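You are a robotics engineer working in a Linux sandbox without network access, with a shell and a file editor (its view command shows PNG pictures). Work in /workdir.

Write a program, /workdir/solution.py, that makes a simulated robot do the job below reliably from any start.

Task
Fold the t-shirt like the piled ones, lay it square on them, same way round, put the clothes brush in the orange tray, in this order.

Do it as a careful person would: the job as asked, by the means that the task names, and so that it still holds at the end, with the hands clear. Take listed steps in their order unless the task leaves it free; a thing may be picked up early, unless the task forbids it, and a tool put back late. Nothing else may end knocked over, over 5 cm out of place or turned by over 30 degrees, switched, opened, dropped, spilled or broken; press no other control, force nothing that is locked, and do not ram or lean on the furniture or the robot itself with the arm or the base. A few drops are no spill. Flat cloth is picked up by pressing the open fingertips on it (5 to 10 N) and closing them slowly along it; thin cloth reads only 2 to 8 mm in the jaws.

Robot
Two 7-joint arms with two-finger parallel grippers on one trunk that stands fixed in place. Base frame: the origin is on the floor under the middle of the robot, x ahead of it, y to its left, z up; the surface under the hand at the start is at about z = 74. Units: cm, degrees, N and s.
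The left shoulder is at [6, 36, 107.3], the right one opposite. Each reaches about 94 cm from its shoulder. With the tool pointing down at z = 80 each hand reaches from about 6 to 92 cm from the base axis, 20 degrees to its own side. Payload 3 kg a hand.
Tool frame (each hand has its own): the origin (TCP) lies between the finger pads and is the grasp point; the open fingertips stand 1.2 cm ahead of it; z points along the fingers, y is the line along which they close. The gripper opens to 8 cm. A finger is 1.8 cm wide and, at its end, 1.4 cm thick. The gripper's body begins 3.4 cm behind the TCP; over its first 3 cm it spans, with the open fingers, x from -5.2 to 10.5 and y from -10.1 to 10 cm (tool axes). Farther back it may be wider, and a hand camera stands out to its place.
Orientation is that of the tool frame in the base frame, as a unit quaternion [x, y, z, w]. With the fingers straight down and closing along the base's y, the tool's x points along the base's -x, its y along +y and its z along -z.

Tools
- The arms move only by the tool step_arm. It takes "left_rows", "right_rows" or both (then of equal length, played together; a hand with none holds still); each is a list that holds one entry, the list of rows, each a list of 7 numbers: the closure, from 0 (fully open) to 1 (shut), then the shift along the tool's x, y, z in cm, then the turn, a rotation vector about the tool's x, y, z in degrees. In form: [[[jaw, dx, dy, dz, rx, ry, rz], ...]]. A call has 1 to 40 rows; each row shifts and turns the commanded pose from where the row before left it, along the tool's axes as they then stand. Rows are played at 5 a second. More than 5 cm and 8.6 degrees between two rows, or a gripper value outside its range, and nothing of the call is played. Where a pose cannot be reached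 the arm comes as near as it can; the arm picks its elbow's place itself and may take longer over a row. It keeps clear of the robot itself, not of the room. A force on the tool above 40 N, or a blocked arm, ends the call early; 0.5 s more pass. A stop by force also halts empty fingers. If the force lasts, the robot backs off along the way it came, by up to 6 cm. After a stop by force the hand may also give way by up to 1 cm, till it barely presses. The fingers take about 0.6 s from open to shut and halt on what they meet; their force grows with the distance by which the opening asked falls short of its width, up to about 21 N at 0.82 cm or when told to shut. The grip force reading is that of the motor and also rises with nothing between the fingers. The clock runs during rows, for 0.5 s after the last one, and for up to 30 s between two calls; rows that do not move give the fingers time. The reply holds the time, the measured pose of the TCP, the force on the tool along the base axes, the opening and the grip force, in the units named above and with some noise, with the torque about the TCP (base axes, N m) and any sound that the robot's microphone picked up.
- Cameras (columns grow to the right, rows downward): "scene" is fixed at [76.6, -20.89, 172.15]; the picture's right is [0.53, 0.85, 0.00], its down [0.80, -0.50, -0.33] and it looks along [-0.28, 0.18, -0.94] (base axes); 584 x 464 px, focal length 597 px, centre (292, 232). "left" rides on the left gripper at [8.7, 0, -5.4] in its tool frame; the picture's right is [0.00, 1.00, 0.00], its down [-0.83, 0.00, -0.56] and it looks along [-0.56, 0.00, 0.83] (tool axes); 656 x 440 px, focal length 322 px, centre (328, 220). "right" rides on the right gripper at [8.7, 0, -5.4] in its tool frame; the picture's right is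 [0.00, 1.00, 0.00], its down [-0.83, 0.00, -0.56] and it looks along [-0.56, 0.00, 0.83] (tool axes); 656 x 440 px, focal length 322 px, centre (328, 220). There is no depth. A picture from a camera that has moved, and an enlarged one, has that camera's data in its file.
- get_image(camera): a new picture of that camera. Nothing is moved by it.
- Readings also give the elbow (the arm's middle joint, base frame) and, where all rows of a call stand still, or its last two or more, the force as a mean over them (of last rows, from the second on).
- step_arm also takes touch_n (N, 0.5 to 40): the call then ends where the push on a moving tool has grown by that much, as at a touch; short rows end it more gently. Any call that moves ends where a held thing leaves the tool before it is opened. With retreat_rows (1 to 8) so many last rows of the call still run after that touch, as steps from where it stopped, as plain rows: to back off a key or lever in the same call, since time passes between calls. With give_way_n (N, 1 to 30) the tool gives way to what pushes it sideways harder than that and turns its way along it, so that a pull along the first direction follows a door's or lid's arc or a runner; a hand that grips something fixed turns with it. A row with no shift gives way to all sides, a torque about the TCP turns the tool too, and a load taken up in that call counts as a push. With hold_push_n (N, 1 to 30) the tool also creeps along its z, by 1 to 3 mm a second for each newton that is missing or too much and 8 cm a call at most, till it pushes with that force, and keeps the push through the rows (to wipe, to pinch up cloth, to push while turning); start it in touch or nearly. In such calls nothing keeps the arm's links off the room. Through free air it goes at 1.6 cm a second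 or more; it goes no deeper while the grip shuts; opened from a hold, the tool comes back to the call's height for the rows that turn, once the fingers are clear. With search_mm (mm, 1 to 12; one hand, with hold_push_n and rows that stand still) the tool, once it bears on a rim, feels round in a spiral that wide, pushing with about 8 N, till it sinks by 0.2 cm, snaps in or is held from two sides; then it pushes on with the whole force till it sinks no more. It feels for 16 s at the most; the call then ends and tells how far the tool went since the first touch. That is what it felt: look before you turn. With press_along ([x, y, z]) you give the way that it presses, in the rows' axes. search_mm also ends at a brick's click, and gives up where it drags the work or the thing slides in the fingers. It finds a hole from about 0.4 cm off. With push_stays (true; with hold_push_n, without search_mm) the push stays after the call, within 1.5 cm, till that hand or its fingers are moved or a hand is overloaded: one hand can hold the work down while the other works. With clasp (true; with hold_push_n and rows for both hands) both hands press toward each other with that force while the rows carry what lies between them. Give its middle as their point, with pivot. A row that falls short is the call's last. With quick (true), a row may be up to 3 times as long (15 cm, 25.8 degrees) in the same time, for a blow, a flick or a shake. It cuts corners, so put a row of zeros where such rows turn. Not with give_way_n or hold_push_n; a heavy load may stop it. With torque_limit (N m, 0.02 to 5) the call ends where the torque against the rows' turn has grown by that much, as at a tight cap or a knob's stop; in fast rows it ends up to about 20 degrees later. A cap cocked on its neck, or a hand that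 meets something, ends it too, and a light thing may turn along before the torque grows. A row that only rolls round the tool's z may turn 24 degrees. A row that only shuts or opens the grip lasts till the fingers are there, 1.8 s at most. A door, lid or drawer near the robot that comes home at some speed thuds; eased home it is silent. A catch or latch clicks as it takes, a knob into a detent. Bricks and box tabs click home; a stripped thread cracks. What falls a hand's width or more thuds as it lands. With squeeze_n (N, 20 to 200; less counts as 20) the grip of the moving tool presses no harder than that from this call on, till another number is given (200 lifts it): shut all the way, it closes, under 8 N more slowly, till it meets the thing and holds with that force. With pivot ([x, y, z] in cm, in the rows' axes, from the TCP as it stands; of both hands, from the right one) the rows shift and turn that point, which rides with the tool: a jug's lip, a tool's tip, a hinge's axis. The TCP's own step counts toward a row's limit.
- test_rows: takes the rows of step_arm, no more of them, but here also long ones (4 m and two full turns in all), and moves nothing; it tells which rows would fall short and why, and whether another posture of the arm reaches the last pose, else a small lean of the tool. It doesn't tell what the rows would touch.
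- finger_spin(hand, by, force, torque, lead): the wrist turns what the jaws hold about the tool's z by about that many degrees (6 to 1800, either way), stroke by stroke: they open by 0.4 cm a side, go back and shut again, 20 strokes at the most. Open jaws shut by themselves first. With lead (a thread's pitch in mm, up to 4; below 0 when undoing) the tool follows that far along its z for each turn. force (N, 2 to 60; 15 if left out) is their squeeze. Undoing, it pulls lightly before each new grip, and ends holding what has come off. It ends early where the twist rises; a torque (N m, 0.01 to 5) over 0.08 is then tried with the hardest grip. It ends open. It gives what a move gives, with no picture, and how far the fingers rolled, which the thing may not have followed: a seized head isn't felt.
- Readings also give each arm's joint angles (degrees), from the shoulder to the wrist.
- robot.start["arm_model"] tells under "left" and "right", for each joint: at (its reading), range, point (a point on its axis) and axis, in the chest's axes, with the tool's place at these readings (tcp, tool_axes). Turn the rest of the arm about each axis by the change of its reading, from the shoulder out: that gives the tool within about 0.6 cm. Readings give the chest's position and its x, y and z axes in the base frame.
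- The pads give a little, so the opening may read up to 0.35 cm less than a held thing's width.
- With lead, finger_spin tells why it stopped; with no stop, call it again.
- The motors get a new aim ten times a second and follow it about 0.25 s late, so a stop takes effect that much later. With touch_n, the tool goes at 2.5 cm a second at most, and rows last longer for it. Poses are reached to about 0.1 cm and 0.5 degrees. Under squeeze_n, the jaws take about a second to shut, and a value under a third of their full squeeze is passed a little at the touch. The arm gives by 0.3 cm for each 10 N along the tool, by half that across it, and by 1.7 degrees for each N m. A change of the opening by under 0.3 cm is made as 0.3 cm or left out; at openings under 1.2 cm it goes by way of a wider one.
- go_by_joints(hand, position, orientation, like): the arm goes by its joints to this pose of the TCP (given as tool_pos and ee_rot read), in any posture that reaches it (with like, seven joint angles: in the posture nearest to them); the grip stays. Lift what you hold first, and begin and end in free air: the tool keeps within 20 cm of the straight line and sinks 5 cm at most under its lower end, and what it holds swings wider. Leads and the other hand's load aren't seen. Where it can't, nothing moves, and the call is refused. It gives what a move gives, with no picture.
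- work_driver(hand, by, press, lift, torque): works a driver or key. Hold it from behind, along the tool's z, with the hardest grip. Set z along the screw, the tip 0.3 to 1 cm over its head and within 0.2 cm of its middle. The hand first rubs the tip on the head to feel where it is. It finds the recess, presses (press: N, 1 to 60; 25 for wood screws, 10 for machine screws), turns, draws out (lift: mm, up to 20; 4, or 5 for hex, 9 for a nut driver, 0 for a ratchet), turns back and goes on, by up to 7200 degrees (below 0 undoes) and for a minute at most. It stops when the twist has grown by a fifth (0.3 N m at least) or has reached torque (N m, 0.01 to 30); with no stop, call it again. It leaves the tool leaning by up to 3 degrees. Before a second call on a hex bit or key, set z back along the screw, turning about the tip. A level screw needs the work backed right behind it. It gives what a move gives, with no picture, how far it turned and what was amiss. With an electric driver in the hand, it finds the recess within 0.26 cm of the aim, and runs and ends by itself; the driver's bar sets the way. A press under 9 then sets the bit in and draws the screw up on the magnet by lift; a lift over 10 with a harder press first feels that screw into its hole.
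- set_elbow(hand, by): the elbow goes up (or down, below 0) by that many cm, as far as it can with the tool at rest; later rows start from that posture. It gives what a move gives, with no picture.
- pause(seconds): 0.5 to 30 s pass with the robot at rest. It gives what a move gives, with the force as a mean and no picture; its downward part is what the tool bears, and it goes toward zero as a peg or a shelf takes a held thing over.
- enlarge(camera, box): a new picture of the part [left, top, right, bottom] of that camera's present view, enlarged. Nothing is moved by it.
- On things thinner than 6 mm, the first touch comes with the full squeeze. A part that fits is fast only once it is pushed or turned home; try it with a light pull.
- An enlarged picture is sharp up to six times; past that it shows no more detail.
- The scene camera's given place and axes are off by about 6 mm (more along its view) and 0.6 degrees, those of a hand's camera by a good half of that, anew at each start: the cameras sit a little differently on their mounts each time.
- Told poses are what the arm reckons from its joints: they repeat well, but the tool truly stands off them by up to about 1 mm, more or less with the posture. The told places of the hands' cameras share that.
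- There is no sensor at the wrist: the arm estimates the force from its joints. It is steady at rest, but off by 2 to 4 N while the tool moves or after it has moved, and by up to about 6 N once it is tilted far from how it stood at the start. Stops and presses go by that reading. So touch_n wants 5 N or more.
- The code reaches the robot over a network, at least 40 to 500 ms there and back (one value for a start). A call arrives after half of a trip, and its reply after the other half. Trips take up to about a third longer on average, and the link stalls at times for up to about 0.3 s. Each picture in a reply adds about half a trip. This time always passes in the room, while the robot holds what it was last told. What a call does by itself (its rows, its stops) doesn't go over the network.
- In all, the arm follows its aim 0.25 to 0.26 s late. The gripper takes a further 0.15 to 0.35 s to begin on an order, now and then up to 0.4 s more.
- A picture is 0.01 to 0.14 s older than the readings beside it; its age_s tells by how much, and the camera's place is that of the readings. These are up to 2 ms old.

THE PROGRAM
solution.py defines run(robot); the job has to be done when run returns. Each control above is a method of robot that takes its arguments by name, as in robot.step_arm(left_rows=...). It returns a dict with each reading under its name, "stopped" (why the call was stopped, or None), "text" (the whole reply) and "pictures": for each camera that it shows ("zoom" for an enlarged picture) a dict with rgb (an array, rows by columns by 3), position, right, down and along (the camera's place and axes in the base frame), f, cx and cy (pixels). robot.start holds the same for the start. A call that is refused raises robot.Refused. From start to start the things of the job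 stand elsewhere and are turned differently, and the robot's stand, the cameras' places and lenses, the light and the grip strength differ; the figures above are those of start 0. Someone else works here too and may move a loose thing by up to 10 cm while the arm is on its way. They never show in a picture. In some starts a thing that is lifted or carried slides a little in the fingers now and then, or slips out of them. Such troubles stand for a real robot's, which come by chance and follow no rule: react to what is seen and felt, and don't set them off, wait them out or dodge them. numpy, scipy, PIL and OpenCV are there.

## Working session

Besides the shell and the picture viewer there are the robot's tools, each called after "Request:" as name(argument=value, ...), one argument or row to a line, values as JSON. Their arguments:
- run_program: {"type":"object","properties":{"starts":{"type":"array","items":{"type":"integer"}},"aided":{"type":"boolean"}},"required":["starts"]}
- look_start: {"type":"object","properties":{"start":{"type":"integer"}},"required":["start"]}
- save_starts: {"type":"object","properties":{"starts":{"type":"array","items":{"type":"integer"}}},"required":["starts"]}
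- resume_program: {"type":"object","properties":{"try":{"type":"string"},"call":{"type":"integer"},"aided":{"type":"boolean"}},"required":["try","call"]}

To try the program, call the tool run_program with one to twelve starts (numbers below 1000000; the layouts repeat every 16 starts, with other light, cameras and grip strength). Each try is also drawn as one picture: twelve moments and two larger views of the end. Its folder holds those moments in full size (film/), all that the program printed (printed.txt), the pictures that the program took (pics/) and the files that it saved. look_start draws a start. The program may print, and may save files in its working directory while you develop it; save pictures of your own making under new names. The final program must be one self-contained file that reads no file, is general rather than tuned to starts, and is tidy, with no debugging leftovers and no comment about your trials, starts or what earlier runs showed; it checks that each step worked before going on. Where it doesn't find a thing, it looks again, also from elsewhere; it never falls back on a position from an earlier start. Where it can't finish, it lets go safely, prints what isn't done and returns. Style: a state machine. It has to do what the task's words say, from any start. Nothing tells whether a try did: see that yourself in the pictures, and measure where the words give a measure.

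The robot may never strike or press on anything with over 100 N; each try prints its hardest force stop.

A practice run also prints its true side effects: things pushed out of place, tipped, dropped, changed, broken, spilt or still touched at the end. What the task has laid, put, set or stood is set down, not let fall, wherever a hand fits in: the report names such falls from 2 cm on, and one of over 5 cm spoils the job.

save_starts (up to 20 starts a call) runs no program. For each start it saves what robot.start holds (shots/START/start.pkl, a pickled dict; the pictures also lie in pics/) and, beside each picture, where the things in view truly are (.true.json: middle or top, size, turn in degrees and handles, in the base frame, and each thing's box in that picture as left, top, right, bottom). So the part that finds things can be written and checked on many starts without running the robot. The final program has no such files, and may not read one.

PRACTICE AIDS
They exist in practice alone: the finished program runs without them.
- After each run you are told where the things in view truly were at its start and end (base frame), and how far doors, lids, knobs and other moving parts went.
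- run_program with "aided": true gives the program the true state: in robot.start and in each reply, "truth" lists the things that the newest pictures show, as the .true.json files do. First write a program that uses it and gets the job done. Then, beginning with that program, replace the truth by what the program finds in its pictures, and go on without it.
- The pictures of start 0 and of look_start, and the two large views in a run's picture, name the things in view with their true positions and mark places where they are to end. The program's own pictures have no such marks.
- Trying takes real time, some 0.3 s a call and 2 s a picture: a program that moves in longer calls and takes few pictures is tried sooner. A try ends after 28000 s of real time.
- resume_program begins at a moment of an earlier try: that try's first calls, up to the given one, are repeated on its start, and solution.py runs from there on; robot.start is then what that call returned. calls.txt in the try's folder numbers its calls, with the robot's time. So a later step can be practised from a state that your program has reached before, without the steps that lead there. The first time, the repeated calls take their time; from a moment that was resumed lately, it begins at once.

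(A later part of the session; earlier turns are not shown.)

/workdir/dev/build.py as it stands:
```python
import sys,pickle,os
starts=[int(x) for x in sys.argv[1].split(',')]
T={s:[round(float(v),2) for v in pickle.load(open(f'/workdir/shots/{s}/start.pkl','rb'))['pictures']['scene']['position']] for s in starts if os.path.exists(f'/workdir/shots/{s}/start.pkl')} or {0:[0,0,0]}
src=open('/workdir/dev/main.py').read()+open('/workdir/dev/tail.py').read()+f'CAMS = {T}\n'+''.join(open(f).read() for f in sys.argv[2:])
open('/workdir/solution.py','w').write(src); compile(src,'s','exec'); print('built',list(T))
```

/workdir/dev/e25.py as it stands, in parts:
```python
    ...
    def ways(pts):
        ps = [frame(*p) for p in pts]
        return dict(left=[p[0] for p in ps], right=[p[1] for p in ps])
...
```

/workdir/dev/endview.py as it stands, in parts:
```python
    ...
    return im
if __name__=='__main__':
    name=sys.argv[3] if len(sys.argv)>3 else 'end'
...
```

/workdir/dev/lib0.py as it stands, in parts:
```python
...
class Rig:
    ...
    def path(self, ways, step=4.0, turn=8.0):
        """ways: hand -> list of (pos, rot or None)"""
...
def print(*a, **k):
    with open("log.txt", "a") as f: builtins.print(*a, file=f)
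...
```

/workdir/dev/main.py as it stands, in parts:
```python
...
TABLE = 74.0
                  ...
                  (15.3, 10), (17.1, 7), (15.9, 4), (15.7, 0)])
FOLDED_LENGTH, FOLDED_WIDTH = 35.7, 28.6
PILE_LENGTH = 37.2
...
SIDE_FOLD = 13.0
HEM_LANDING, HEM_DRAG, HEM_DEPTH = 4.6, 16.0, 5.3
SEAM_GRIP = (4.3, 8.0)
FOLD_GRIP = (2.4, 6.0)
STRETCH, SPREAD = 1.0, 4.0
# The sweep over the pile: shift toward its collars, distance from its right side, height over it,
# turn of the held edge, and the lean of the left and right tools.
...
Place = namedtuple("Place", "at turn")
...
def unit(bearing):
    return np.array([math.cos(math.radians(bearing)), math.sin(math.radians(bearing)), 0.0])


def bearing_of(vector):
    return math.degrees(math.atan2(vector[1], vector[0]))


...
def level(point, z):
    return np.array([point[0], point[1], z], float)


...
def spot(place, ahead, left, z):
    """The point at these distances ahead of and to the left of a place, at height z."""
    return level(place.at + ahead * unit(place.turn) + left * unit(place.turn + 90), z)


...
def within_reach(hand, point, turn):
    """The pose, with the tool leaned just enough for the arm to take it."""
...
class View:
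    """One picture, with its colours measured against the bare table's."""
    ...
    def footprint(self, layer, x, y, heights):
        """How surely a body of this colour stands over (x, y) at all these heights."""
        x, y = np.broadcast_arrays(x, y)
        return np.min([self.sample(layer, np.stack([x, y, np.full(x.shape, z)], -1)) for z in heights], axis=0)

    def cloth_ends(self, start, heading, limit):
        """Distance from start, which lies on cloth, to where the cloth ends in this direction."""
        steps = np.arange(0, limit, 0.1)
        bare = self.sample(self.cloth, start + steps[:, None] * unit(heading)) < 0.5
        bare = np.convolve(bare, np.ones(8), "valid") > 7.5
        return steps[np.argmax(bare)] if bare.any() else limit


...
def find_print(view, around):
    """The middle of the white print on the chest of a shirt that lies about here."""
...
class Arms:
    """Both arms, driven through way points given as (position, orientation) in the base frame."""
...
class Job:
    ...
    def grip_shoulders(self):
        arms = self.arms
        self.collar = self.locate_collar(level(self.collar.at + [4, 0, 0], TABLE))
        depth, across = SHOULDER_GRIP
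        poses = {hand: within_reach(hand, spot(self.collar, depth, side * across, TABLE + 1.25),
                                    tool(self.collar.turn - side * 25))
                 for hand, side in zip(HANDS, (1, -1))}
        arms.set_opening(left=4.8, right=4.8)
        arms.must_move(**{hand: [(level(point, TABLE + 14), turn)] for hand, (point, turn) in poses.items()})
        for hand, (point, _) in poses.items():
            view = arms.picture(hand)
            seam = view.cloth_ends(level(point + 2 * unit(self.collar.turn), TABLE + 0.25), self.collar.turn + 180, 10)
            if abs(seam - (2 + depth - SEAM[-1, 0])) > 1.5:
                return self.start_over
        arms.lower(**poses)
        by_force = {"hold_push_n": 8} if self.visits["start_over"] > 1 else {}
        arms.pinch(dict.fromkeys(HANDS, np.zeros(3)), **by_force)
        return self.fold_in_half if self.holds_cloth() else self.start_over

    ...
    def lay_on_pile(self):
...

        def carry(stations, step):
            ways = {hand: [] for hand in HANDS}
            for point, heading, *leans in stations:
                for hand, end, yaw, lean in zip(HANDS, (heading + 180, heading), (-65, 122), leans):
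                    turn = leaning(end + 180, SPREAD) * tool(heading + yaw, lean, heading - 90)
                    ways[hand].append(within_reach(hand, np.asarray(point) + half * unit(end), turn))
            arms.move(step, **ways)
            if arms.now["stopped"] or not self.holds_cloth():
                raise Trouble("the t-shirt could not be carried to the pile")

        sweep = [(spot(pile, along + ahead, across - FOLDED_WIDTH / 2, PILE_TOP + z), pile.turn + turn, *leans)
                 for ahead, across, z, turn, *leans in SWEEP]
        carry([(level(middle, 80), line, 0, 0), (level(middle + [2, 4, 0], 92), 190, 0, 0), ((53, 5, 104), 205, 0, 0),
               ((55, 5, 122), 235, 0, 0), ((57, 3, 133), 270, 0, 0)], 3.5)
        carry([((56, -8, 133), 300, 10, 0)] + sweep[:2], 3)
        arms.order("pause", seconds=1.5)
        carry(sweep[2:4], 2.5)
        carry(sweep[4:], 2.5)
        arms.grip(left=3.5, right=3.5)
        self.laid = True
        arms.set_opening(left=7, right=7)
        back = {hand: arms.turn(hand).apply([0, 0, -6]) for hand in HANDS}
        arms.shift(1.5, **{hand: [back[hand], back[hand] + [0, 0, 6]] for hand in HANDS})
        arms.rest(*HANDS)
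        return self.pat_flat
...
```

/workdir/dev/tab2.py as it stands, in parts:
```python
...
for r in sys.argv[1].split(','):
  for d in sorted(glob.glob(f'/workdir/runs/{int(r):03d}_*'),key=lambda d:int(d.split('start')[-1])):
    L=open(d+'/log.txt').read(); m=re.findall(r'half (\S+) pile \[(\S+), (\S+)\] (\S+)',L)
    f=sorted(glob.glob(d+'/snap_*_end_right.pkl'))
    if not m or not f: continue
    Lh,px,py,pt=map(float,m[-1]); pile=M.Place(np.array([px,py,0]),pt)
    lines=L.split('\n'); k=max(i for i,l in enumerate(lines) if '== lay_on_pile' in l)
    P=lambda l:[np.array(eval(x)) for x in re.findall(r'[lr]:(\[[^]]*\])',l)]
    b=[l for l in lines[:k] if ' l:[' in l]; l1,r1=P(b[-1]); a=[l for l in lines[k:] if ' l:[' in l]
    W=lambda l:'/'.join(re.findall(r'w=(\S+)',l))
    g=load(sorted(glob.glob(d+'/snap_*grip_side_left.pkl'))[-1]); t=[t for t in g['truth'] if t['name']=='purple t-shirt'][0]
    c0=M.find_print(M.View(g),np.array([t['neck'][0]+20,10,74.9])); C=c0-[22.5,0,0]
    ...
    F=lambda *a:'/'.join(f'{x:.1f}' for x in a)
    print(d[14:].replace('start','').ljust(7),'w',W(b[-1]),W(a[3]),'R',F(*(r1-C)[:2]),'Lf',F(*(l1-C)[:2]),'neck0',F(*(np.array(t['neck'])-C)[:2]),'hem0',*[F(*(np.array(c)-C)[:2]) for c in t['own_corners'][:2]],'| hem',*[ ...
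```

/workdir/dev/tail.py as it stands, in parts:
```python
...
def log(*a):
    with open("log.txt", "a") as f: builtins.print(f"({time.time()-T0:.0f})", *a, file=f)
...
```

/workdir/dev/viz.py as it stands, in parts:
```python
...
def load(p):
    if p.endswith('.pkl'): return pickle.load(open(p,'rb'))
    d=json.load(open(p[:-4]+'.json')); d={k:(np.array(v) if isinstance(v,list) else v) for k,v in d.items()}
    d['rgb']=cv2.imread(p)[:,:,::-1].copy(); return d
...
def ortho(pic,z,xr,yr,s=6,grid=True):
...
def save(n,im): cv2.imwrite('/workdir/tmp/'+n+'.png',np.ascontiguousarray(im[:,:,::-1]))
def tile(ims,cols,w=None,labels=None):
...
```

View /workdir/tmp/a.png

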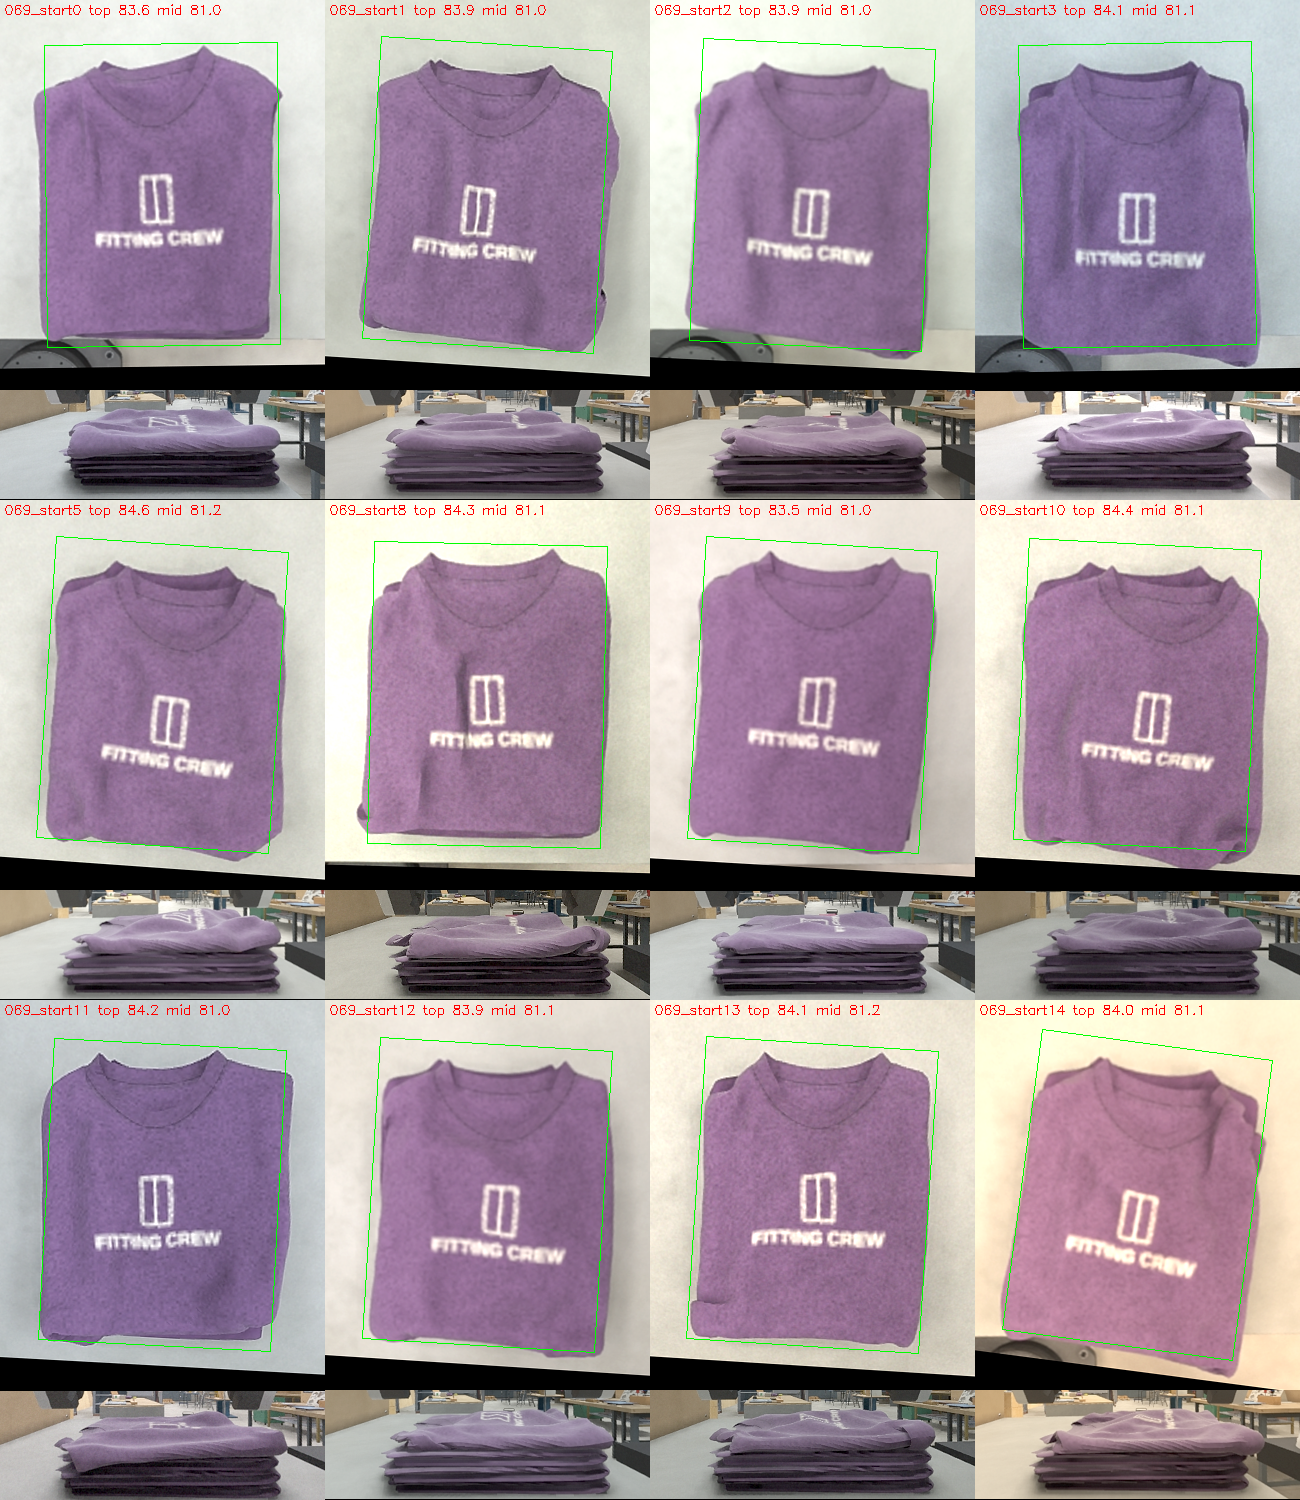

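```bash
cd /workdir/dev; cat > feat.py <<'E'
from viz import *
import main as M, re, os
def pr(view, around):
    c=M.find_print(view,around)
    if c is None: return None,0
    x, y = np.meshgrid(c[0]+np.arange(-9, 9, 0.1), c[1]+np.arange(-9, 9, 0.1))
    g=view.footprint(view.light[...,1],x,y,[around[2]]); w=np.clip(g-np.median(g)-0.2,0,0.3)*(np.hypot(x-c[0],y-c[1])<8.8)
    best=max(np.arange(-15,15,0.5),key=lambda a:(np.histogram(((x-c[0])*np.cos(np.radians(a))+(y-c[1])*np.sin(np.radians(a))).ravel(),np.arange(-12,12,.4),weights=w.ravel())[0]**2).sum())
    return c,best
def feats(d):
    cache=d+'/feat.json'
    if os.path.exists(cache): return json.load(open(cache))
    L=open(d+'/log.txt').read(); m=re.findall(r'half (\S+) pile \[(\S+), (\S+)\] (\S+)',L)
    f=sorted(glob.glob(d+'/snap_*_end_right.pkl'))
    if not m or not f: return None
    Lh,px,py,pt=map(float,m[-1]); pile=M.Place(np.array([px,py,0]),pt)
    lines=L.split('\n'); k=max(i for i,l in enumerate(lines) if '== lay_on_pile' in l)
    P=lambda l:[np.array(eval(x)) for x in re.findall(r'[lr]:(\[[^]]*\])',l)]
    j=max(i for i,l in enumerate(lines) if '== grip_side' in l)
    b=[l for l in lines[j:k] if ' l:[' in l]; l1,r1=P(b[-1]); l0,r0=P([l for l in b if P(l)[1][2]<76][0])
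    gs=sorted(glob.glob(d+'/snap_*grip_side_left.pkl')); g=load(gs[-1]); t=([t for t in g.get('truth') or [] if t['name']=='purple t-shirt']+[None])[0]
    gv=M.View(g); c0,a0=pr(gv,np.array([r1[0]+14.5,r1[1]+13,74.9])); C=c0-[22.5,0,0]
    e=load(f[-1]); due=M.spot(pile,-4.9,0,81.4); v=M.View(e); c,a=pr(v,due); te=([t for t in e.get('truth') or [] if t['name']=='purple t-shirt']+[None])[0]
    rel=lambda p:np.array([(np.array(p)-pile.at)@M.unit(pt),(np.array(p)-pile.at)@M.unit(pt+90)])
    ex=lambda sd:[11+v.cloth_ends(M.spot(pile,al,sd*11,81.3),pt+sd*90,10) for al in np.arange(-15,13.1,1)]
    le,ri=ex(1),ex(-1); fo=[12+v.cloth_ends(M.spot(pile,-12,ac,81.3),pt+180,12) for ac in range(-12,13)]; co=[12+v.cloth_ends(M.spot(pile,12,ac,80.3),pt,12) for ac in range(-13,14)]
    line=M.bearing_of(l1-r1); inner=r0+4*M.unit(line+38)-C
    seam=lambda y:8-gv.cloth_ends(M.level(C+[8,y,0],74.4),180,10)
    F=dict(L=Lh,drift=np.linalg.norm((r1-r0)[:2]),Mx=inner[0],My=inner[1],Rx=(r1-C)[0],Ry=(r1-C)[1],Lx=(l1-C)[0],Ly=(l1-C)[1],a0=a0,seamR=seam(-15),seamL=seam(15),
      px=rel(c)[0]+4.9,py=rel(c)[1],tilt=a-pt,le=np.median(le),leM=max(le),ri=np.median(ri),riM=max(ri),fo=np.median(fo),foR=max(fo[:9]),foL=max(fo[-9:]),foM=max(fo),co=max(co),pt=pt,X=px)
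    if t and te: F.update(hemR=t['own_corners'][0][0]-C[0],hemL=t['own_corners'][1][0]-C[0],slvB=rel(te['own_corners'][2])[0],hemB=rel(te['own_corners'][1])[0],mid=rel(te['centre'])[0],midy=rel(te['centre'])[1],top=te['top_z'],neck=rel(te['neck'])[0],necky=rel(te['neck'])[1],
        slv0R=t['own_corners'][3][0]-C[0],slv0L=t['own_corners'][2][0]-C[0])
    F={k:round(float(x),2) for k,x in F.items()}; json.dump(F,open(cache,'w')); return F
def table(runs):
    R={}
    for r in runs.split(','):
        for d in sorted(glob.glob(f'/workdir/runs/{int(r):03d}_*'),key=lambda d:int(d.split('start')[-1])):
            F=feats(d)
            if F: R[d[14:].replace('start','')]=F
    return R
if __name__=='__main__':
    R=table(sys.argv[1]); keys=sys.argv[2].split(',')
    print(' '*9,*[k.rjust(5) for k in keys])
    for n,F in R.items(): print(n.ljust(9),*[f"{F.get(k,float('nan')):5.1f}" for k in keys])
    print('mean'.ljust(9),*[f"{np.nanmean([F.get(k,np.nan) for F in R.values()]):5.1f}" for k in keys])
    print('sd'.ljust(9),*[f"{np.nanstd([F.get(k,np.nan) for F in R.values()]):5.1f}" for k in keys])
E
python3 feat.py 057,066,068,069 L,drift,Mx,My,Lx,Ly,a0,seamR,seamL,hemR,hemL,px,py,tilt,foR,foL,slvB,hemB,mid,ri,le,pt,X
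```

```text
              L drift    Mx    My    Lx    Ly    a0 seamR seamL  hemR  hemL    px    py  tilt   foR   foL  slvB  hemB   mid    ri    le    pt     X
057_0      36.3   1.6   9.8 -11.3  33.8 -13.4   0.0   4.4   3.6   4.7   7.9   0.2  -0.1  -2.7  19.2  19.1   0.4   8.9  -2.7  15.1  14.7  -1.3  55.2
057_1      36.8   1.8   9.8 -11.4  34.3 -13.2   0.0   4.0   3.7   6.2   6.3   1.0   1.1   1.2  18.5  18.9   1.4   6.4  -3.2  14.6  14.3  -0.2  45.3
057_2      36.4   1.6   9.0 -11.9  33.9 -13.3  -1.5   3.3   3.9   5.2   8.3   0.1   0.1   0.3  21.0  19.6   0.6   5.5  -3.7  13.0  14.8  -2.3  53.6
057_4      36.5   1.7   9.2 -11.7  33.9 -13.5   0.0   3.4   3.9   5.5   6.2   0.3  -0.8  -1.9  19.5  18.9  -0.9   7.5  -3.5  13.7  15.2  -0.1  54.4
057_6      36.4   1.7   9.8 -11.5  33.9 -13.6   1.0   4.2   5.1   6.3   7.0   1.1  -1.0   0.9  20.2  19.4   0.9   6.1  -3.6  14.6  13.9  -1.4  54.3
057_7      36.6   1.7   9.9 -11.4  34.1 -13.1   0.0   4.1   4.1   5.9   6.7   0.6  -0.2  -3.3  19.9  19.2   1.1   8.4  -2.6  13.1  14.0  -3.7  53.1
057_8      37.0   1.6   9.8 -11.2  34.7 -12.9   0.5   4.1   3.6   7.5   8.3   1.6  -0.9  -0.1  17.6  18.8   3.8   8.0  -2.2  13.2  13.1   0.1  56.0
057_9      37.2   1.7  10.3 -10.6  34.7 -11.8   0.0   8.0   4.0   8.6   6.8   0.2   0.6   0.1  19.9  20.4   0.6   6.9  -4.2  15.1  14.1   0.4  55.0
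057_10     36.6   1.6   9.7 -11.4  34.1 -13.7   0.0   3.9   2.9   5.9   7.2   0.9  -2.3  -0.7  18.7  18.5   1.6   5.6  -3.0  14.1  12.9  -0.3  54.4
057_13     36.7   1.7   9.8 -11.5  34.2 -13.6   0.5   4.0   3.3   7.3   8.0   1.6  -1.0   6.3  19.4  18.8   3.4   7.8  -2.9  13.2  13.5  -0.3  48.5
057_14     36.8   1.8   9.3 -11.7  34.2 -13.3   0.0   3.5   3.8   5.5   7.7  -1.2   0.2   0.4  21.4  19.9  -0.7   2.4  -5.4  13.4  13.6  -1.9  53.4
057_15     36.8   1.8   9.5 -11.7  34.4 -14.0  -2.0   3.7   4.5   7.0   6.8   1.4  -5.1   3.8  17.3  17.2   4.2   4.9  -1.6  12.7  13.3  -0.8  54.0
066_2      35.8   1.6   9.4 -11.6  33.3 -13.7  -1.5   3.6   4.0   7.4   7.5   0.9  -0.8  -1.0  19.2  18.9   2.8   5.6  -3.1  13.3  13.6  -0.5  53.7
066_7      35.7   1.8   9.9 -11.2  33.2 -13.0   0.5   4.6   3.8   5.7   4.5  -0.1   0.3   0.7  19.1  18.3   2.5  10.3  -2.5  13.3  14.0  -2.2  55.5
066_9      36.6   1.8  10.0 -11.2  34.1 -13.3   0.5   4.2   3.5   7.0   6.2   1.4  -0.8  -0.8  18.8  18.3   3.4   7.2  -2.7  13.2  14.0  -3.2  54.0
066_11     36.7   1.6  10.0 -11.3  34.3 -13.4   0.0   4.1   3.2   7.8   7.5   0.4   0.1   0.9  18.9  19.2   2.7   5.2  -3.3  13.3  14.2  -2.4  52.3
066_13     37.0   1.6  10.1 -11.2  34.5 -12.7   0.5   4.3   2.9   6.2   6.5   0.8  -0.3   0.4  18.3  19.0   3.9   7.3  -3.0  13.3  13.8  -2.4  51.4
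068_0      36.7   1.6   9.7 -11.6  34.2 -13.3   0.0   3.8   3.9   5.6   7.0   0.4  -0.0  -1.3  20.1  19.5  -0.9   5.0  -3.8  14.4  14.1   0.3  54.9
068_1      37.0   1.6  10.4 -11.1  34.5 -13.5  -0.5   5.7   3.8   7.1   6.7   1.1   0.1   6.0  21.1  21.1   1.8  -5.2  -6.8  14.9  13.9  -4.0  51.0
068_3      37.2   1.7   9.3 -11.7  34.7 -13.2   0.5   3.6   3.6   7.0   6.1   0.3   0.6  -4.1  21.4  19.0  -2.7   4.2  -4.2  14.1  13.8   0.1  53.9
068_4      36.6   1.8   9.0 -12.1  34.2 -13.7   0.0   3.0   4.0   5.7   6.2   1.8  -0.8  -2.2  18.6  17.7   2.3   5.3  -2.5  14.7  15.2  -2.8  53.4
068_5      36.1   1.7   9.8 -11.4  33.5 -14.0  -1.5   4.0   3.9   6.2   5.4   0.7  -0.5  -1.0  20.4  19.5   0.5   7.1  -3.6  13.6  14.5  -4.0  51.9
068_6      36.9   1.6   9.8 -11.3  34.4 -13.2   0.5   4.1   3.6   6.5   6.7   2.1  -0.1  -0.5  17.5  18.1   2.6   5.7  -2.4  15.2  13.8  -2.0  53.4
068_7      36.7   1.7   9.9 -11.2  34.2 -12.8   0.0   4.2   4.5   6.3   7.3   0.8   0.8  -1.3  18.3  18.0  -0.2  10.1  -2.3  15.0  14.9  -4.2  54.9
068_8      36.8   1.6  10.1 -11.2  34.3 -12.9   0.5   4.3   3.6   9.2   4.6   2.1  -0.3   0.6  19.7  18.8   2.2   6.2  -2.9  15.6  14.3  -2.6  53.3
068_10     36.0   1.7   9.4 -11.8  33.5 -13.6   0.0   3.5   3.9   6.7   6.0  -0.8  -2.1   1.7  21.1  21.1  -1.4   1.3  -7.7  15.9  13.4  -3.2  52.8
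068_12     37.4   1.6   9.1 -11.9  34.9 -14.0   0.0   3.2   3.8   6.6   6.3   0.9  -1.7   0.2  19.7  19.7   1.2   6.2  -3.6  15.3  14.2  -3.7  51.6
068_14     36.8   1.6   9.2 -11.8  34.3 -13.7  -2.0   3.4   4.3   6.8   8.3  -0.1   0.2  -1.4  21.5  19.8  -1.2   5.0  -4.3  13.1  14.6  -3.6  53.7
068_15     36.8   1.8   9.2 -11.8  34.3 -13.9  -2.0   3.4   4.5   7.4   6.6   0.9  -0.1  -0.8  20.7  19.1  -0.3   5.0  -4.2  15.0  15.1   0.8  54.4
069_0      35.8   2.0   9.7 -11.6  33.2 -13.0   0.5   4.4   3.0   4.0   2.4   1.4   0.7   0.4  17.8  17.7   4.0  13.1  -0.9  13.5  15.2   0.6  54.7
069_1      36.0   2.7   9.1 -12.2  33.6 -13.4   3.5   2.8   3.9   4.5   6.4  -0.0   1.3  -1.9  18.6  17.7  -1.5  10.8  -2.6  15.0  14.0  -3.6  51.0
069_2      35.8   2.3   9.3 -11.8  33.3 -12.9   0.0   3.7   3.9   4.9   7.1  -0.2   0.0  -3.3  19.6  17.5  -1.0   9.1  -2.8  14.2  14.5  -2.7  53.5
069_3      36.2   2.5   9.2 -12.2  33.7 -13.6  -1.5   3.2   4.1   5.2   5.4  -0.8  -0.0  -3.0  21.3  19.7  -2.4   1.2  -4.6  13.8  14.3   1.0  53.9
069_5      35.4   2.0   9.5 -11.8  33.0 -13.3  -2.0   3.9   3.0   6.6   5.8  -1.2  -1.1  -5.6  19.8  18.8  -2.4   6.1  -4.6  14.9  13.4  -3.9  51.6
069_8      36.5   1.2  10.3 -11.1  34.1 -12.9   0.5   4.5   3.3   5.6   6.0   1.4  -0.4   1.3  17.5  17.6   2.9  12.1  -1.6  14.7  14.8  -1.3  53.5
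069_9      36.3   1.6  10.1 -11.4  33.8 -13.0   0.0   4.3   3.5   6.0   5.8   1.1  -0.5  -2.9  19.0  18.2   1.4  11.2  -1.9  14.1  14.0  -3.6  53.4
069_10     36.4   2.5   9.2 -12.1  33.9 -13.7  -1.0   3.4   3.7   4.8   4.8  -0.7  -1.7  -4.5  21.1  19.0  -3.9   6.9  -4.4  15.6  13.7  -3.0  52.9
069_11     36.1   1.5  10.1 -11.5  33.5 -13.7  -1.0   4.6   3.1   6.3   4.5   1.3   0.5   5.0  17.6  19.0   3.9  13.4  -1.8  15.3  14.8  -3.0  51.9
069_12     36.3   2.4   9.1 -12.1  33.9 -13.5   0.5   3.7   2.9   5.1   6.0   0.2  -1.6  -3.0  19.4  18.7   0.1   3.5  -3.3  15.5  13.4  -3.5  51.2
069_13     36.2   1.8   9.7 -11.6  33.6 -13.3   0.0   3.9   2.6   5.9   4.0   1.6  -0.9   1.7  17.9  18.3   2.4   4.8  -3.1  14.2  13.5  -3.7  51.8
069_14     36.5   2.7   9.0 -12.2  34.0 -13.4  -1.5   2.9   4.3   7.0   4.6  -0.8  -0.2  -5.8  20.5  19.9  -1.5   4.1  -4.5  15.1  14.3  -7.7  54.0
mean       36.5   1.8   9.6 -11.6  34.0 -13.3  -0.2   4.0   3.7   6.3   6.3   0.6  -0.5  -0.5  19.4  18.9   0.9   6.5  -3.3  14.3  14.1  -2.1  53.1
sd          0.4   0.3   0.4   0.4   0.5   0.4   1.0   0.8   0.5   1.1   1.3   0.9   1.1   2.7   1.2   0.9   2.1   3.4   1.3   0.9   0.6   1.8   1.9
```

```bash
cd /workdir/dev; cat > reg.py <<'E'
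from feat import *
R=table(sys.argv[1]); bad=set('057_15 068_1 068_10 057_9'.split())
R={k:v for k,v in R.items() if k not in bad}
X=sys.argv[2].split(','); 
for y in sys.argv[3].split(','):
    rows=[v for v in R.values() if y in v and all(x in v for x in X)]
    A=np.array([[v[x] for x in X] for v in rows]); m=A.mean(0); A=np.c_[A-m,np.ones(len(A))]; b=np.array([v[y] for v in rows])
    c=np.linalg.lstsq(A,b,rcond=None)[0]; res=b-A@c; s=np.sqrt((res**2).sum()/(len(b)-len(c))); se=s*np.sqrt(np.diag(np.linalg.inv(A.T@A)))
    print(y.ljust(5),f'mean {c[-1]:.1f} sd {b.std():.2f} -> {s:.2f} |',*[f'{x} {ci:+.2f}±{e:.2f}' for x,ci,e in zip(X,c,se)])
print('means',dict(zip(X,m.round(2))),len(rows))
E
python3 reg.py 057,066,068,069 Mx,L,hemR,hemL,a0 px,tilt,foR,foL,slvB,mid,neck; python3 reg.py 057,066,068,069 seamR,seamL,L,drift px,tilt,foR,foL,slvB,mid,neck;  python3 reg.py 057,066,068,069 Mx,Ly,L,drift px,tilt,foR,foL,slvB,mid,neck,ri,le,py
```

```text
px    mean 0.6 sd 0.87 -> 0.71 | Mx +0.87±0.35 L +0.49±0.33 hemR +0.19±0.14 hemL -0.11±0.10 a0 +0.20±0.12
tilt  mean -0.9 sd 2.46 -> 2.29 | Mx +2.83±1.13 L +0.56±1.08 hemR +0.20±0.45 hemL +0.10±0.31 a0 +0.29±0.40
foR   mean 19.4 sd 1.18 -> 0.94 | Mx -1.55±0.46 L +0.27±0.44 hemR +0.03±0.19 hemL +0.08±0.13 a0 -0.40±0.17
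foL   mean 18.8 sd 0.67 -> 0.54 | Mx -0.29±0.27 L +0.53±0.26 hemR +0.03±0.11 hemL +0.05±0.07 a0 -0.33±0.10
slvB  mean 0.9 sd 2.09 -> 1.69 | Mx +3.12±0.83 L -0.00±0.80 hemR +0.33±0.34 hemL -0.05±0.23 a0 +0.33±0.30
mid   mean -3.2 sd 0.95 -> 0.71 | Mx +1.35±0.35 L -0.26±0.33 hemR -0.12±0.14 hemL -0.07±0.10 a0 +0.31±0.13
neck  mean 15.6 sd 0.72 -> 0.62 | Mx +0.70±0.31 L +0.68±0.29 hemR +0.07±0.12 hemL -0.10±0.08 a0 +0.08±0.11
means {'Mx': np.float64(9.59), 'L': np.float64(36.47), 'hemR': np.float64(6.14), 'hemL': np.float64(6.29), 'a0': np.float64(-0.15)} 37
px    mean 0.6 sd 0.87 -> 0.74 | seamR +0.48±0.35 seamL -0.15±0.25 L +0.51±0.33 drift -0.75±0.49
tilt  mean -0.9 sd 2.46 -> 2.18 | seamR +1.07±1.05 seamL -0.60±0.75 L +0.52±0.97 drift -2.53±1.46
foR   mean 19.4 sd 1.18 -> 1.00 | seamR -0.97±0.48 seamL +0.78±0.34 L +0.03±0.45 drift +0.09±0.67
foL   mean 18.8 sd 0.67 -> 0.65 | seamR -0.31±0.31 seamL +0.27±0.22 L +0.38±0.29 drift -0.15±0.43
slvB  mean 0.9 sd 2.09 -> 1.61 | seamR +1.56±0.78 seamL -0.93±0.55 L +0.24±0.72 drift -1.87±1.08
mid   mean -3.2 sd 0.95 -> 0.81 | seamR +1.03±0.39 seamL -0.17±0.28 L -0.22±0.36 drift -0.12±0.54
neck  mean 15.6 sd 0.72 -> 0.60 | seamR +0.33±0.29 seamL -0.03±0.21 L +0.51±0.27 drift -0.73±0.40
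means {'seamR': np.float64(3.84), 'seamL': np.float64(3.68), 'L': np.float64(36.47), 'drift': np.float64(1.82)} 37
px    mean 0.6 sd 0.87 -> 0.72 | Mx +1.03±0.50 Ly -0.31±0.43 L +0.47±0.31 drift -0.52±0.51
tilt  mean -0.9 sd 2.46 -> 2.11 | Mx +3.14±1.47 Ly -2.05±1.26 L +0.52±0.90 drift -1.57±1.48
foR   mean 19.4 sd 1.18 -> 1.02 | Mx -1.63±0.71 Ly -0.43±0.61 L +0.26±0.44 drift -0.01±0.72
foL   mean 18.8 sd 0.67 -> 0.61 | Mx -0.10±0.42 Ly -0.82±0.36 L +0.52±0.26 drift +0.07±0.43
slvB  mean 0.9 sd 2.09 -> 1.65 | Mx +2.91±1.15 Ly -0.37±0.99 L -0.03±0.71 drift -1.50±1.16
mid   mean -3.2 sd 0.95 -> 0.79 | Mx +1.06±0.55 Ly +0.57±0.48 L -0.44±0.34 drift -0.32±0.56
neck  mean 15.6 sd 0.72 -> 0.60 | Mx +0.43±0.42 Ly -0.02±0.36 L +0.46±0.26 drift -0.74±0.42
ri    mean 14.2 sd 0.84 -> 0.84 | Mx +0.60±0.58 Ly -0.58±0.50 L +0.37±0.36 drift +1.16±0.59
le    mean 14.2 sd 0.59 -> 0.61 | Mx -0.56±0.43 Ly +0.15±0.37 L -0.24±0.26 drift -0.62±0.43
py    mean -0.3 sd 0.79 -> 0.77 | Mx -0.38±0.54 Ly +1.13±0.46 L -0.14±0.33 drift -0.10±0.54
means {'Mx': np.float64(9.59), 'Ly': np.float64(-13.35), 'L': np.float64(36.47), 'drift': np.float64(1.82)} 37
```

```bash
cd /workdir/dev; python3 - <<'E'
from viz import *
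import main as M
ims=[];labels=[]
for d in '069_start8 069_start0 069_start11 069_start13 069_start3 069_start10 069_start14 069_start5'.split():
    g=load(sorted(glob.glob(f'/workdir/runs/{d}/snap_*grip_side_left.pkl'))[-1]); t=[t for t in g['truth'] if t['name']=='purple t-shirt'][0]
    c=M.find_print(M.View(g),np.array([t['neck'][0]+20,10,74.9]))-[22.5,0,0]
    im=ortho(g,74.6,(c[0]-4,c[0]+41),(c[1]-38,c[1]+38),4.6,grid=False)
    im=np.clip(im.astype(float)*(140/np.median(im[80:140,120:230,2])),0,255).astype(np.uint8)
    ims.append(im); labels.append(d[9:])
save('a',tile(ims,4,labels=labels))
E
```

```text
(no output)
```

View /workdir/tmp/a.png

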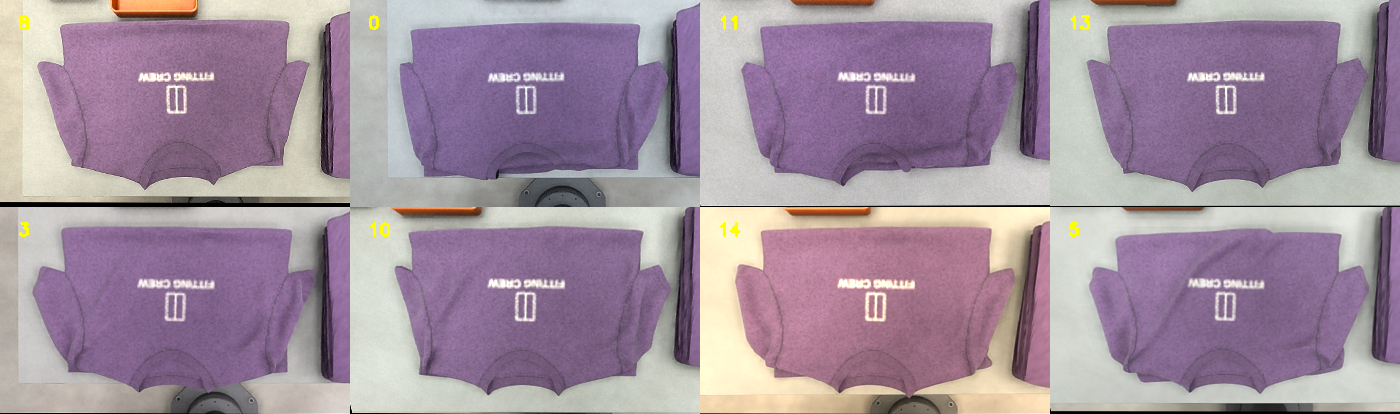

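```bash
cd /workdir/dev; python3 - <<'E'
from viz import *
for d in ('069_start12','069_start13'):
    ims=[]
    for f in sorted(glob.glob(f'/workdir/runs/{d}/snap_*'))[26:]:
        if 'brush' not in f and 'tray' not in f: continue
        p=load(f); b=[t for t in p['truth'] if t['name']=='clothes brush']; t=[t for t in p['truth'] if t['name']=='crew tray']
        print(d,f.split('snap_')[1][:16],b and (b[0]['centre'],b[0]['yaw'],b[0]['tilt'],b[0]['foot_top_z']),t and t[0]['top'][:2])
        if d=='069_start12': ims.append(p['rgb'])
    if ims: save('a',tile(ims[:12],4,w=330))
E
awk '/== stow_brush/{c++} c>=1' ../runs/069_start12/log.txt | sed 's/ j=\[[^]]*\]//g; s/ r:.*//' | cut -c1-90 | head -24
```

```text
069_start12 31_return_tray_l ([71.2, 28.2, 75.8], -90.0, 0, [74.0, 77.6]) [72.8, 10.0]
069_start12 32_return_tray_l ([71.2, 28.2, 75.8], -90.0, 0, [74.0, 77.6]) [72.8, 10.0]
069_start12 33_return_tray_l ([71.2, 28.2, 75.8], -90.0, 0, [74.0, 77.6]) [67.3, 10.0]
069_start12 34_stow_brush_le ([71.2, 28.2, 75.8], -90.0, 0, [74.0, 77.6]) [67.3, 10.0]
069_start12 35_stow_brush_le ([71.2, 28.2, 75.8], -90.0, 0, [74.0, 77.6]) [67.3, 10.0]
069_start12 36_stow_brush_le ([71.2, 28.2, 75.8], -90.0, 0, [74.0, 77.6]) [67.3, 10.0]
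069_start12 37_stow_brush_le ([70.9, 28.2, 75.8], -90.0, 0, [74.0, 77.6]) [67.3, 10.0]
069_start12 38_stow_brush_le ([70.8, 28.2, 80.6], -90.0, 0, [78.7, 82.4]) [67.3, 10.0]
069_start12 39_stow_brush_le ([67.1, 10.7, 77.8], -90.0, 30, [73.5, 82.1]) [64.8, -1.3]
069_start12 40_check_brush_l ([71.0, 28.9, 75.8], -93.0, 0, [74.0, 77.6]) [64.8, -1.3]
069_start12 41_return_tray_l ([71.0, 28.9, 75.8], -93.0, 0, [74.0, 77.6]) [64.8, -1.3]
069_start12 42_return_tray_l ([71.0, 28.9, 75.8], -93.0, 0, [74.0, 77.6]) [64.8, -1.3]
069_start12 43_return_tray_l ([71.0, 28.9, 75.8], -93.0, 0, [74.0, 77.6]) [65.0, 9.2]
069_start12 44_return_tray_l ([71.0, 28.9, 75.8], -93.0, 0, [74.0, 77.6]) [65.0, 9.2]
069_start12 45_return_tray_l ([71.0, 28.9, 75.8], -93.0, 0, [74.0, 77.6]) [66.8, 9.2]
069_start12 46_stow_brush_le ([71.0, 28.9, 75.8], -93.0, 0, [74.0, 77.6]) [66.8, 9.2]
069_start12 47_stow_brush_le ([71.0, 28.9, 75.8], -93.0, 0, [74.0, 77.6]) [66.8, 9.2]
069_start12 48_stow_brush_le ([71.0, 28.9, 75.8], -93.0, 0, [74.0, 77.6]) [66.8, 9.2]
069_start12 49_stow_brush_le ([70.7, 28.9, 75.8], -91.0, 0, [74.0, 77.6]) [66.8, 9.2]
069_start12 50_stow_brush_le ([70.7, 28.9, 80.6], -91.0, 0, [78.8, 82.4]) [66.8, 9.2]
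069_start12 51_stow_brush_le ([66.7, 8.6, 80.7], -91.0, 0, [78.9, 82.5]) [66.8, 9.2]
069_start12 52_check_brush_l ([66.7, 8.5, 76.2], -91.0, 0, [74.4, 78.0]) [66.8, 9.2]
069_start13 37_return_tray_l ([70.9, 49.3, 75.8], -90.0, 0, [74.0, 77.6]) [72.8, 29.9]
069_start13 38_return_tray_l ([70.9, 49.3, 75.8], -90.0, 0, [74.0, 77.6]) [72.8, 29.9]
069_start13 39_return_tray_l ([70.9, 49.3, 75.8], -90.0, 0, [74.0, 77.6]) [62.3, 30.0]
069_start13 40_stow_brush_le ([70.9, 49.3, 75.8], -90.0, 0, [74.0, 77.6]) [62.3, 30.0]
069_start13 41_stow_brush_le ([70.9, 49.3, 75.8], -90.0, 0, [74.0, 77.6]) [62.3, 30.0]
069_start13 42_stow_brush_le ([70.9, 49.3, 75.8], -90.0, 0, [74.0, 77.6]) [62.3, 30.0]
069_start13 43_stow_brush_le ([70.8, 49.3, 75.8], -90.0, 0, [74.0, 77.6]) [62.3, 30.0]
069_start13 44_check_brush_l ([70.7, 48.8, 75.8], -97.0, 0, [74.0, 77.6]) [62.3, 30.0]
069_start13 45_stow_brush_le ([70.7, 48.8, 75.8], -97.0, 0, [74.0, 77.6]) [62.3, 30.0]
069_start13 46_stow_brush_le ([70.7, 48.8, 75.8], -97.0, 0, [74.0, 77.6]) [62.3, 30.0]
069_start13 47_stow_brush_le ([70.7, 48.8, 75.8], -97.0, 0, [74.0, 77.6]) [62.3, 30.0]
069_start13 48_stow_brush_le ([70.8, 48.8, 75.8], -97.0, 0, [74.0, 77.6]) [62.3, 30.0]
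069_start13 49_stow_brush_le ([70.7, 48.8, 80.6], -96.0, 0, [78.8, 82.5]) [62.3, 30.0]
069_start13 50_stow_brush_le ([62.1, 30.4, 80.6], -90.0, 0, [78.7, 82.4]) [62.3, 30.0]
069_start13 51_check_brush_l ([62.1, 30.4, 76.2], -90.0, 0, [74.4, 78.0]) [62.3, 30.0]
(1673) == stow_brush after call 145
(1674) 146 step 299.3 l:[61.7,9.5,119.4] F=0.9 w=8.0
(1677) 148 step 302.0 l:[67.5,27.7,119.0] F=0.1 w=8.0
(1682) 150 step 306.6 l:[71.0,27.9,86.0] F=-0.1 w=6.79
(1684) 152 step 308.0 l:[71.0,28.4,81.0] F=-0.7 w=6.79
(1686) 153 step 310.6 l:[70.8,28.3,76.2] F=1.1 w=6.79
(1688) 154 step 312.1 l:[70.9,28.3,76.2] F=1.3 w=3.74
(1691) 156 step 313.5 l:[70.8,28.3,81.0] F=0.3 w=3.74
(1695) 158 step 315.7 l:[67.1,9.5,81.1] F=3.7 w=3.71
(1700) 160 step 318.3 l:[71.0,28.4,86.1] F=-0.3 w=3.71
(1705) 161 step 321.5 l:[71.1,28.5,81.1] F=0.0 w=3.71
(1705)    STOP stopped in row 7 (left hand): the force on the tool changed by as much as w
(1707) 162 step 322.8 l:[71.1,28.5,81.1] F=0.2 w=5.81
(1709) 163 step 324.3 l:[71.0,28.5,97.9] F=-1.3 w=5.81
(1709) == check_brush after call 163
(1712) 164 step 327.2 l:[67.5,9.6,103.0] F=-0.3 w=8.0
(1713) == return_tray after call 165
(1714) 166 step 329.1 l:[61.9,9.8,119.4] F=0.3 w=8.0
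(1717) 168 step 330.9 l:[67.5,28.4,118.9] F=0.4 w=8.0
(1721) 170 step 334.5 l:[64.5,-1.8,80.0] F=1.2 w=8.0
(1723) 171 step 336.3 l:[64.6,-1.9,77.1] F=1.5 w=8.0
(1726) 172 step 340.0 l:[64.6,10.7,77.3] F=0.5 w=8.0
(1728) 173 step 341.7 l:[64.6,10.6,98.0] F=0.0 w=8.0
(1728) == return_tray after call 173
```

View /workdir/tmp/a.png

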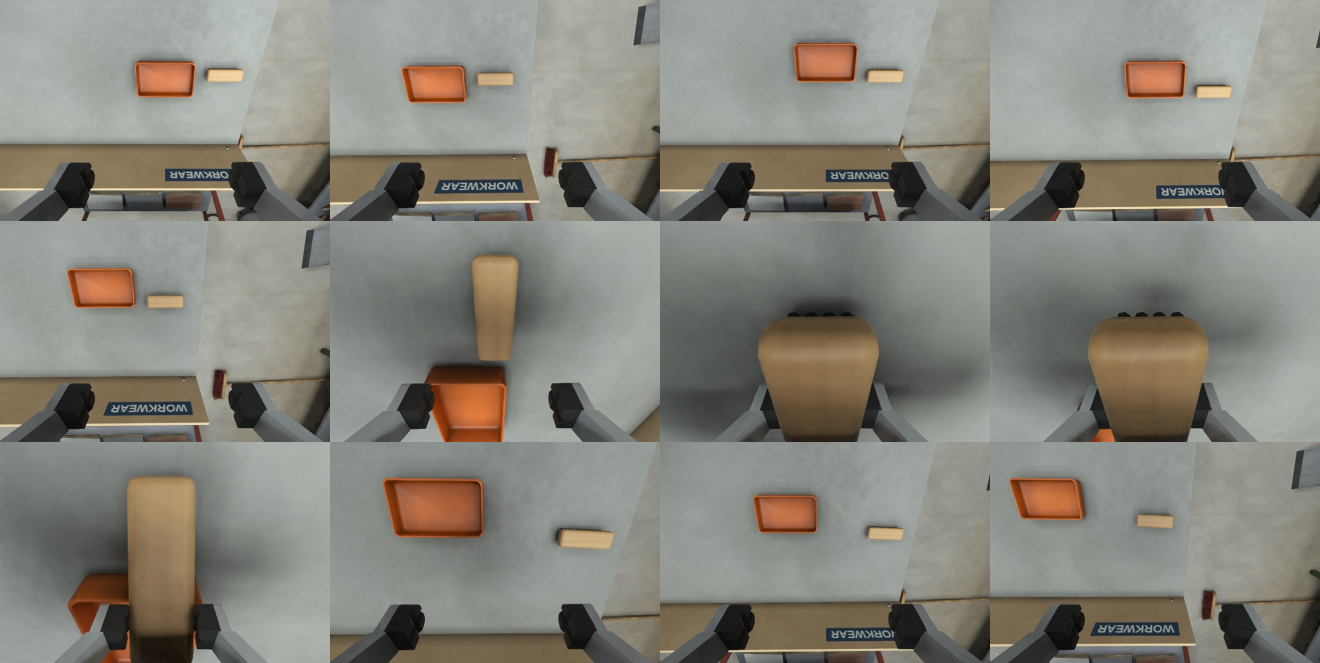

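```bash
cd /workdir/dev; cp main.py main_v8.py; python3 - <<'E'
s=open('main.py').read()
def rep(a,b,n=1):
    global s
    assert s.count(a)==n,(s.count(a),a)
    s=s.replace(a,b)
rep("spot(self.collar, depth, side * across, TABLE + 1.25)","spot(self.collar, depth, side * across, TABLE + 1.35)")
rep("HEM_LANDING, HEM_DRAG, HEM_DEPTH = 4.6, 16.0, 5.3","HEM_LANDING, HEM_DRAG, HEM_DEPTH = 5.4, 16.0, 5.6")
rep("FOLDED_LENGTH, FOLDED_WIDTH = 35.7, 28.6","FOLDED_LENGTH, FOLDED_WIDTH = 36.0, 28.6")
rep("STRETCH, SPREAD = 1.0, 4.0","STRETCH, SPREAD = 1.0, 4.0\nSKEW = 0.0")
rep('''        def carry(stations, step):
''','''        def carry(stations, step, skew=0.0):
''')
rep('''                    ways[hand].append(within_reach(hand, np.asarray(point) + half * unit(end), turn))
''','''                    lift = [0, 0, skew / 2 if hand == "right" else -skew / 2]
                    ways[hand].append(within_reach(hand, np.asarray(point) + half * unit(end) + lift, turn))
''')
rep("sweep[:2], 3)","sweep[:2], 3, SKEW)")
rep("carry(sweep[2:4], 2.5)","carry(sweep[2:4], 2.5, SKEW)")
open('main.py','w').write(s)
E
cat > v.py <<'E'
STOP_AT = "return_pile"
def variant(k):
    global SKEW
    SKEW = [0, 1, 2][k % 3]
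    log("skew", SKEW)
_order = Arms.order
def order(self, control, **kw):
    r = _order(self, control, **kw)
    if control == "pause" and kw["seconds"] == 1.5:
        self.robot.state = "hang"
        for c in ("scene", "left", "right"): self.robot.get_image(camera=c)
    return r
Arms.order = order
E
cd ..; python3 dev/build.py 0,1,2,3,4,5,6,7,8,9,10,11,12,13,14,15 dev/v.py
```

```text
built [0, 1, 2, 3, 4, 5, 6, 7, 8, 9, 10, 11, 12, 13, 14, 15]
```

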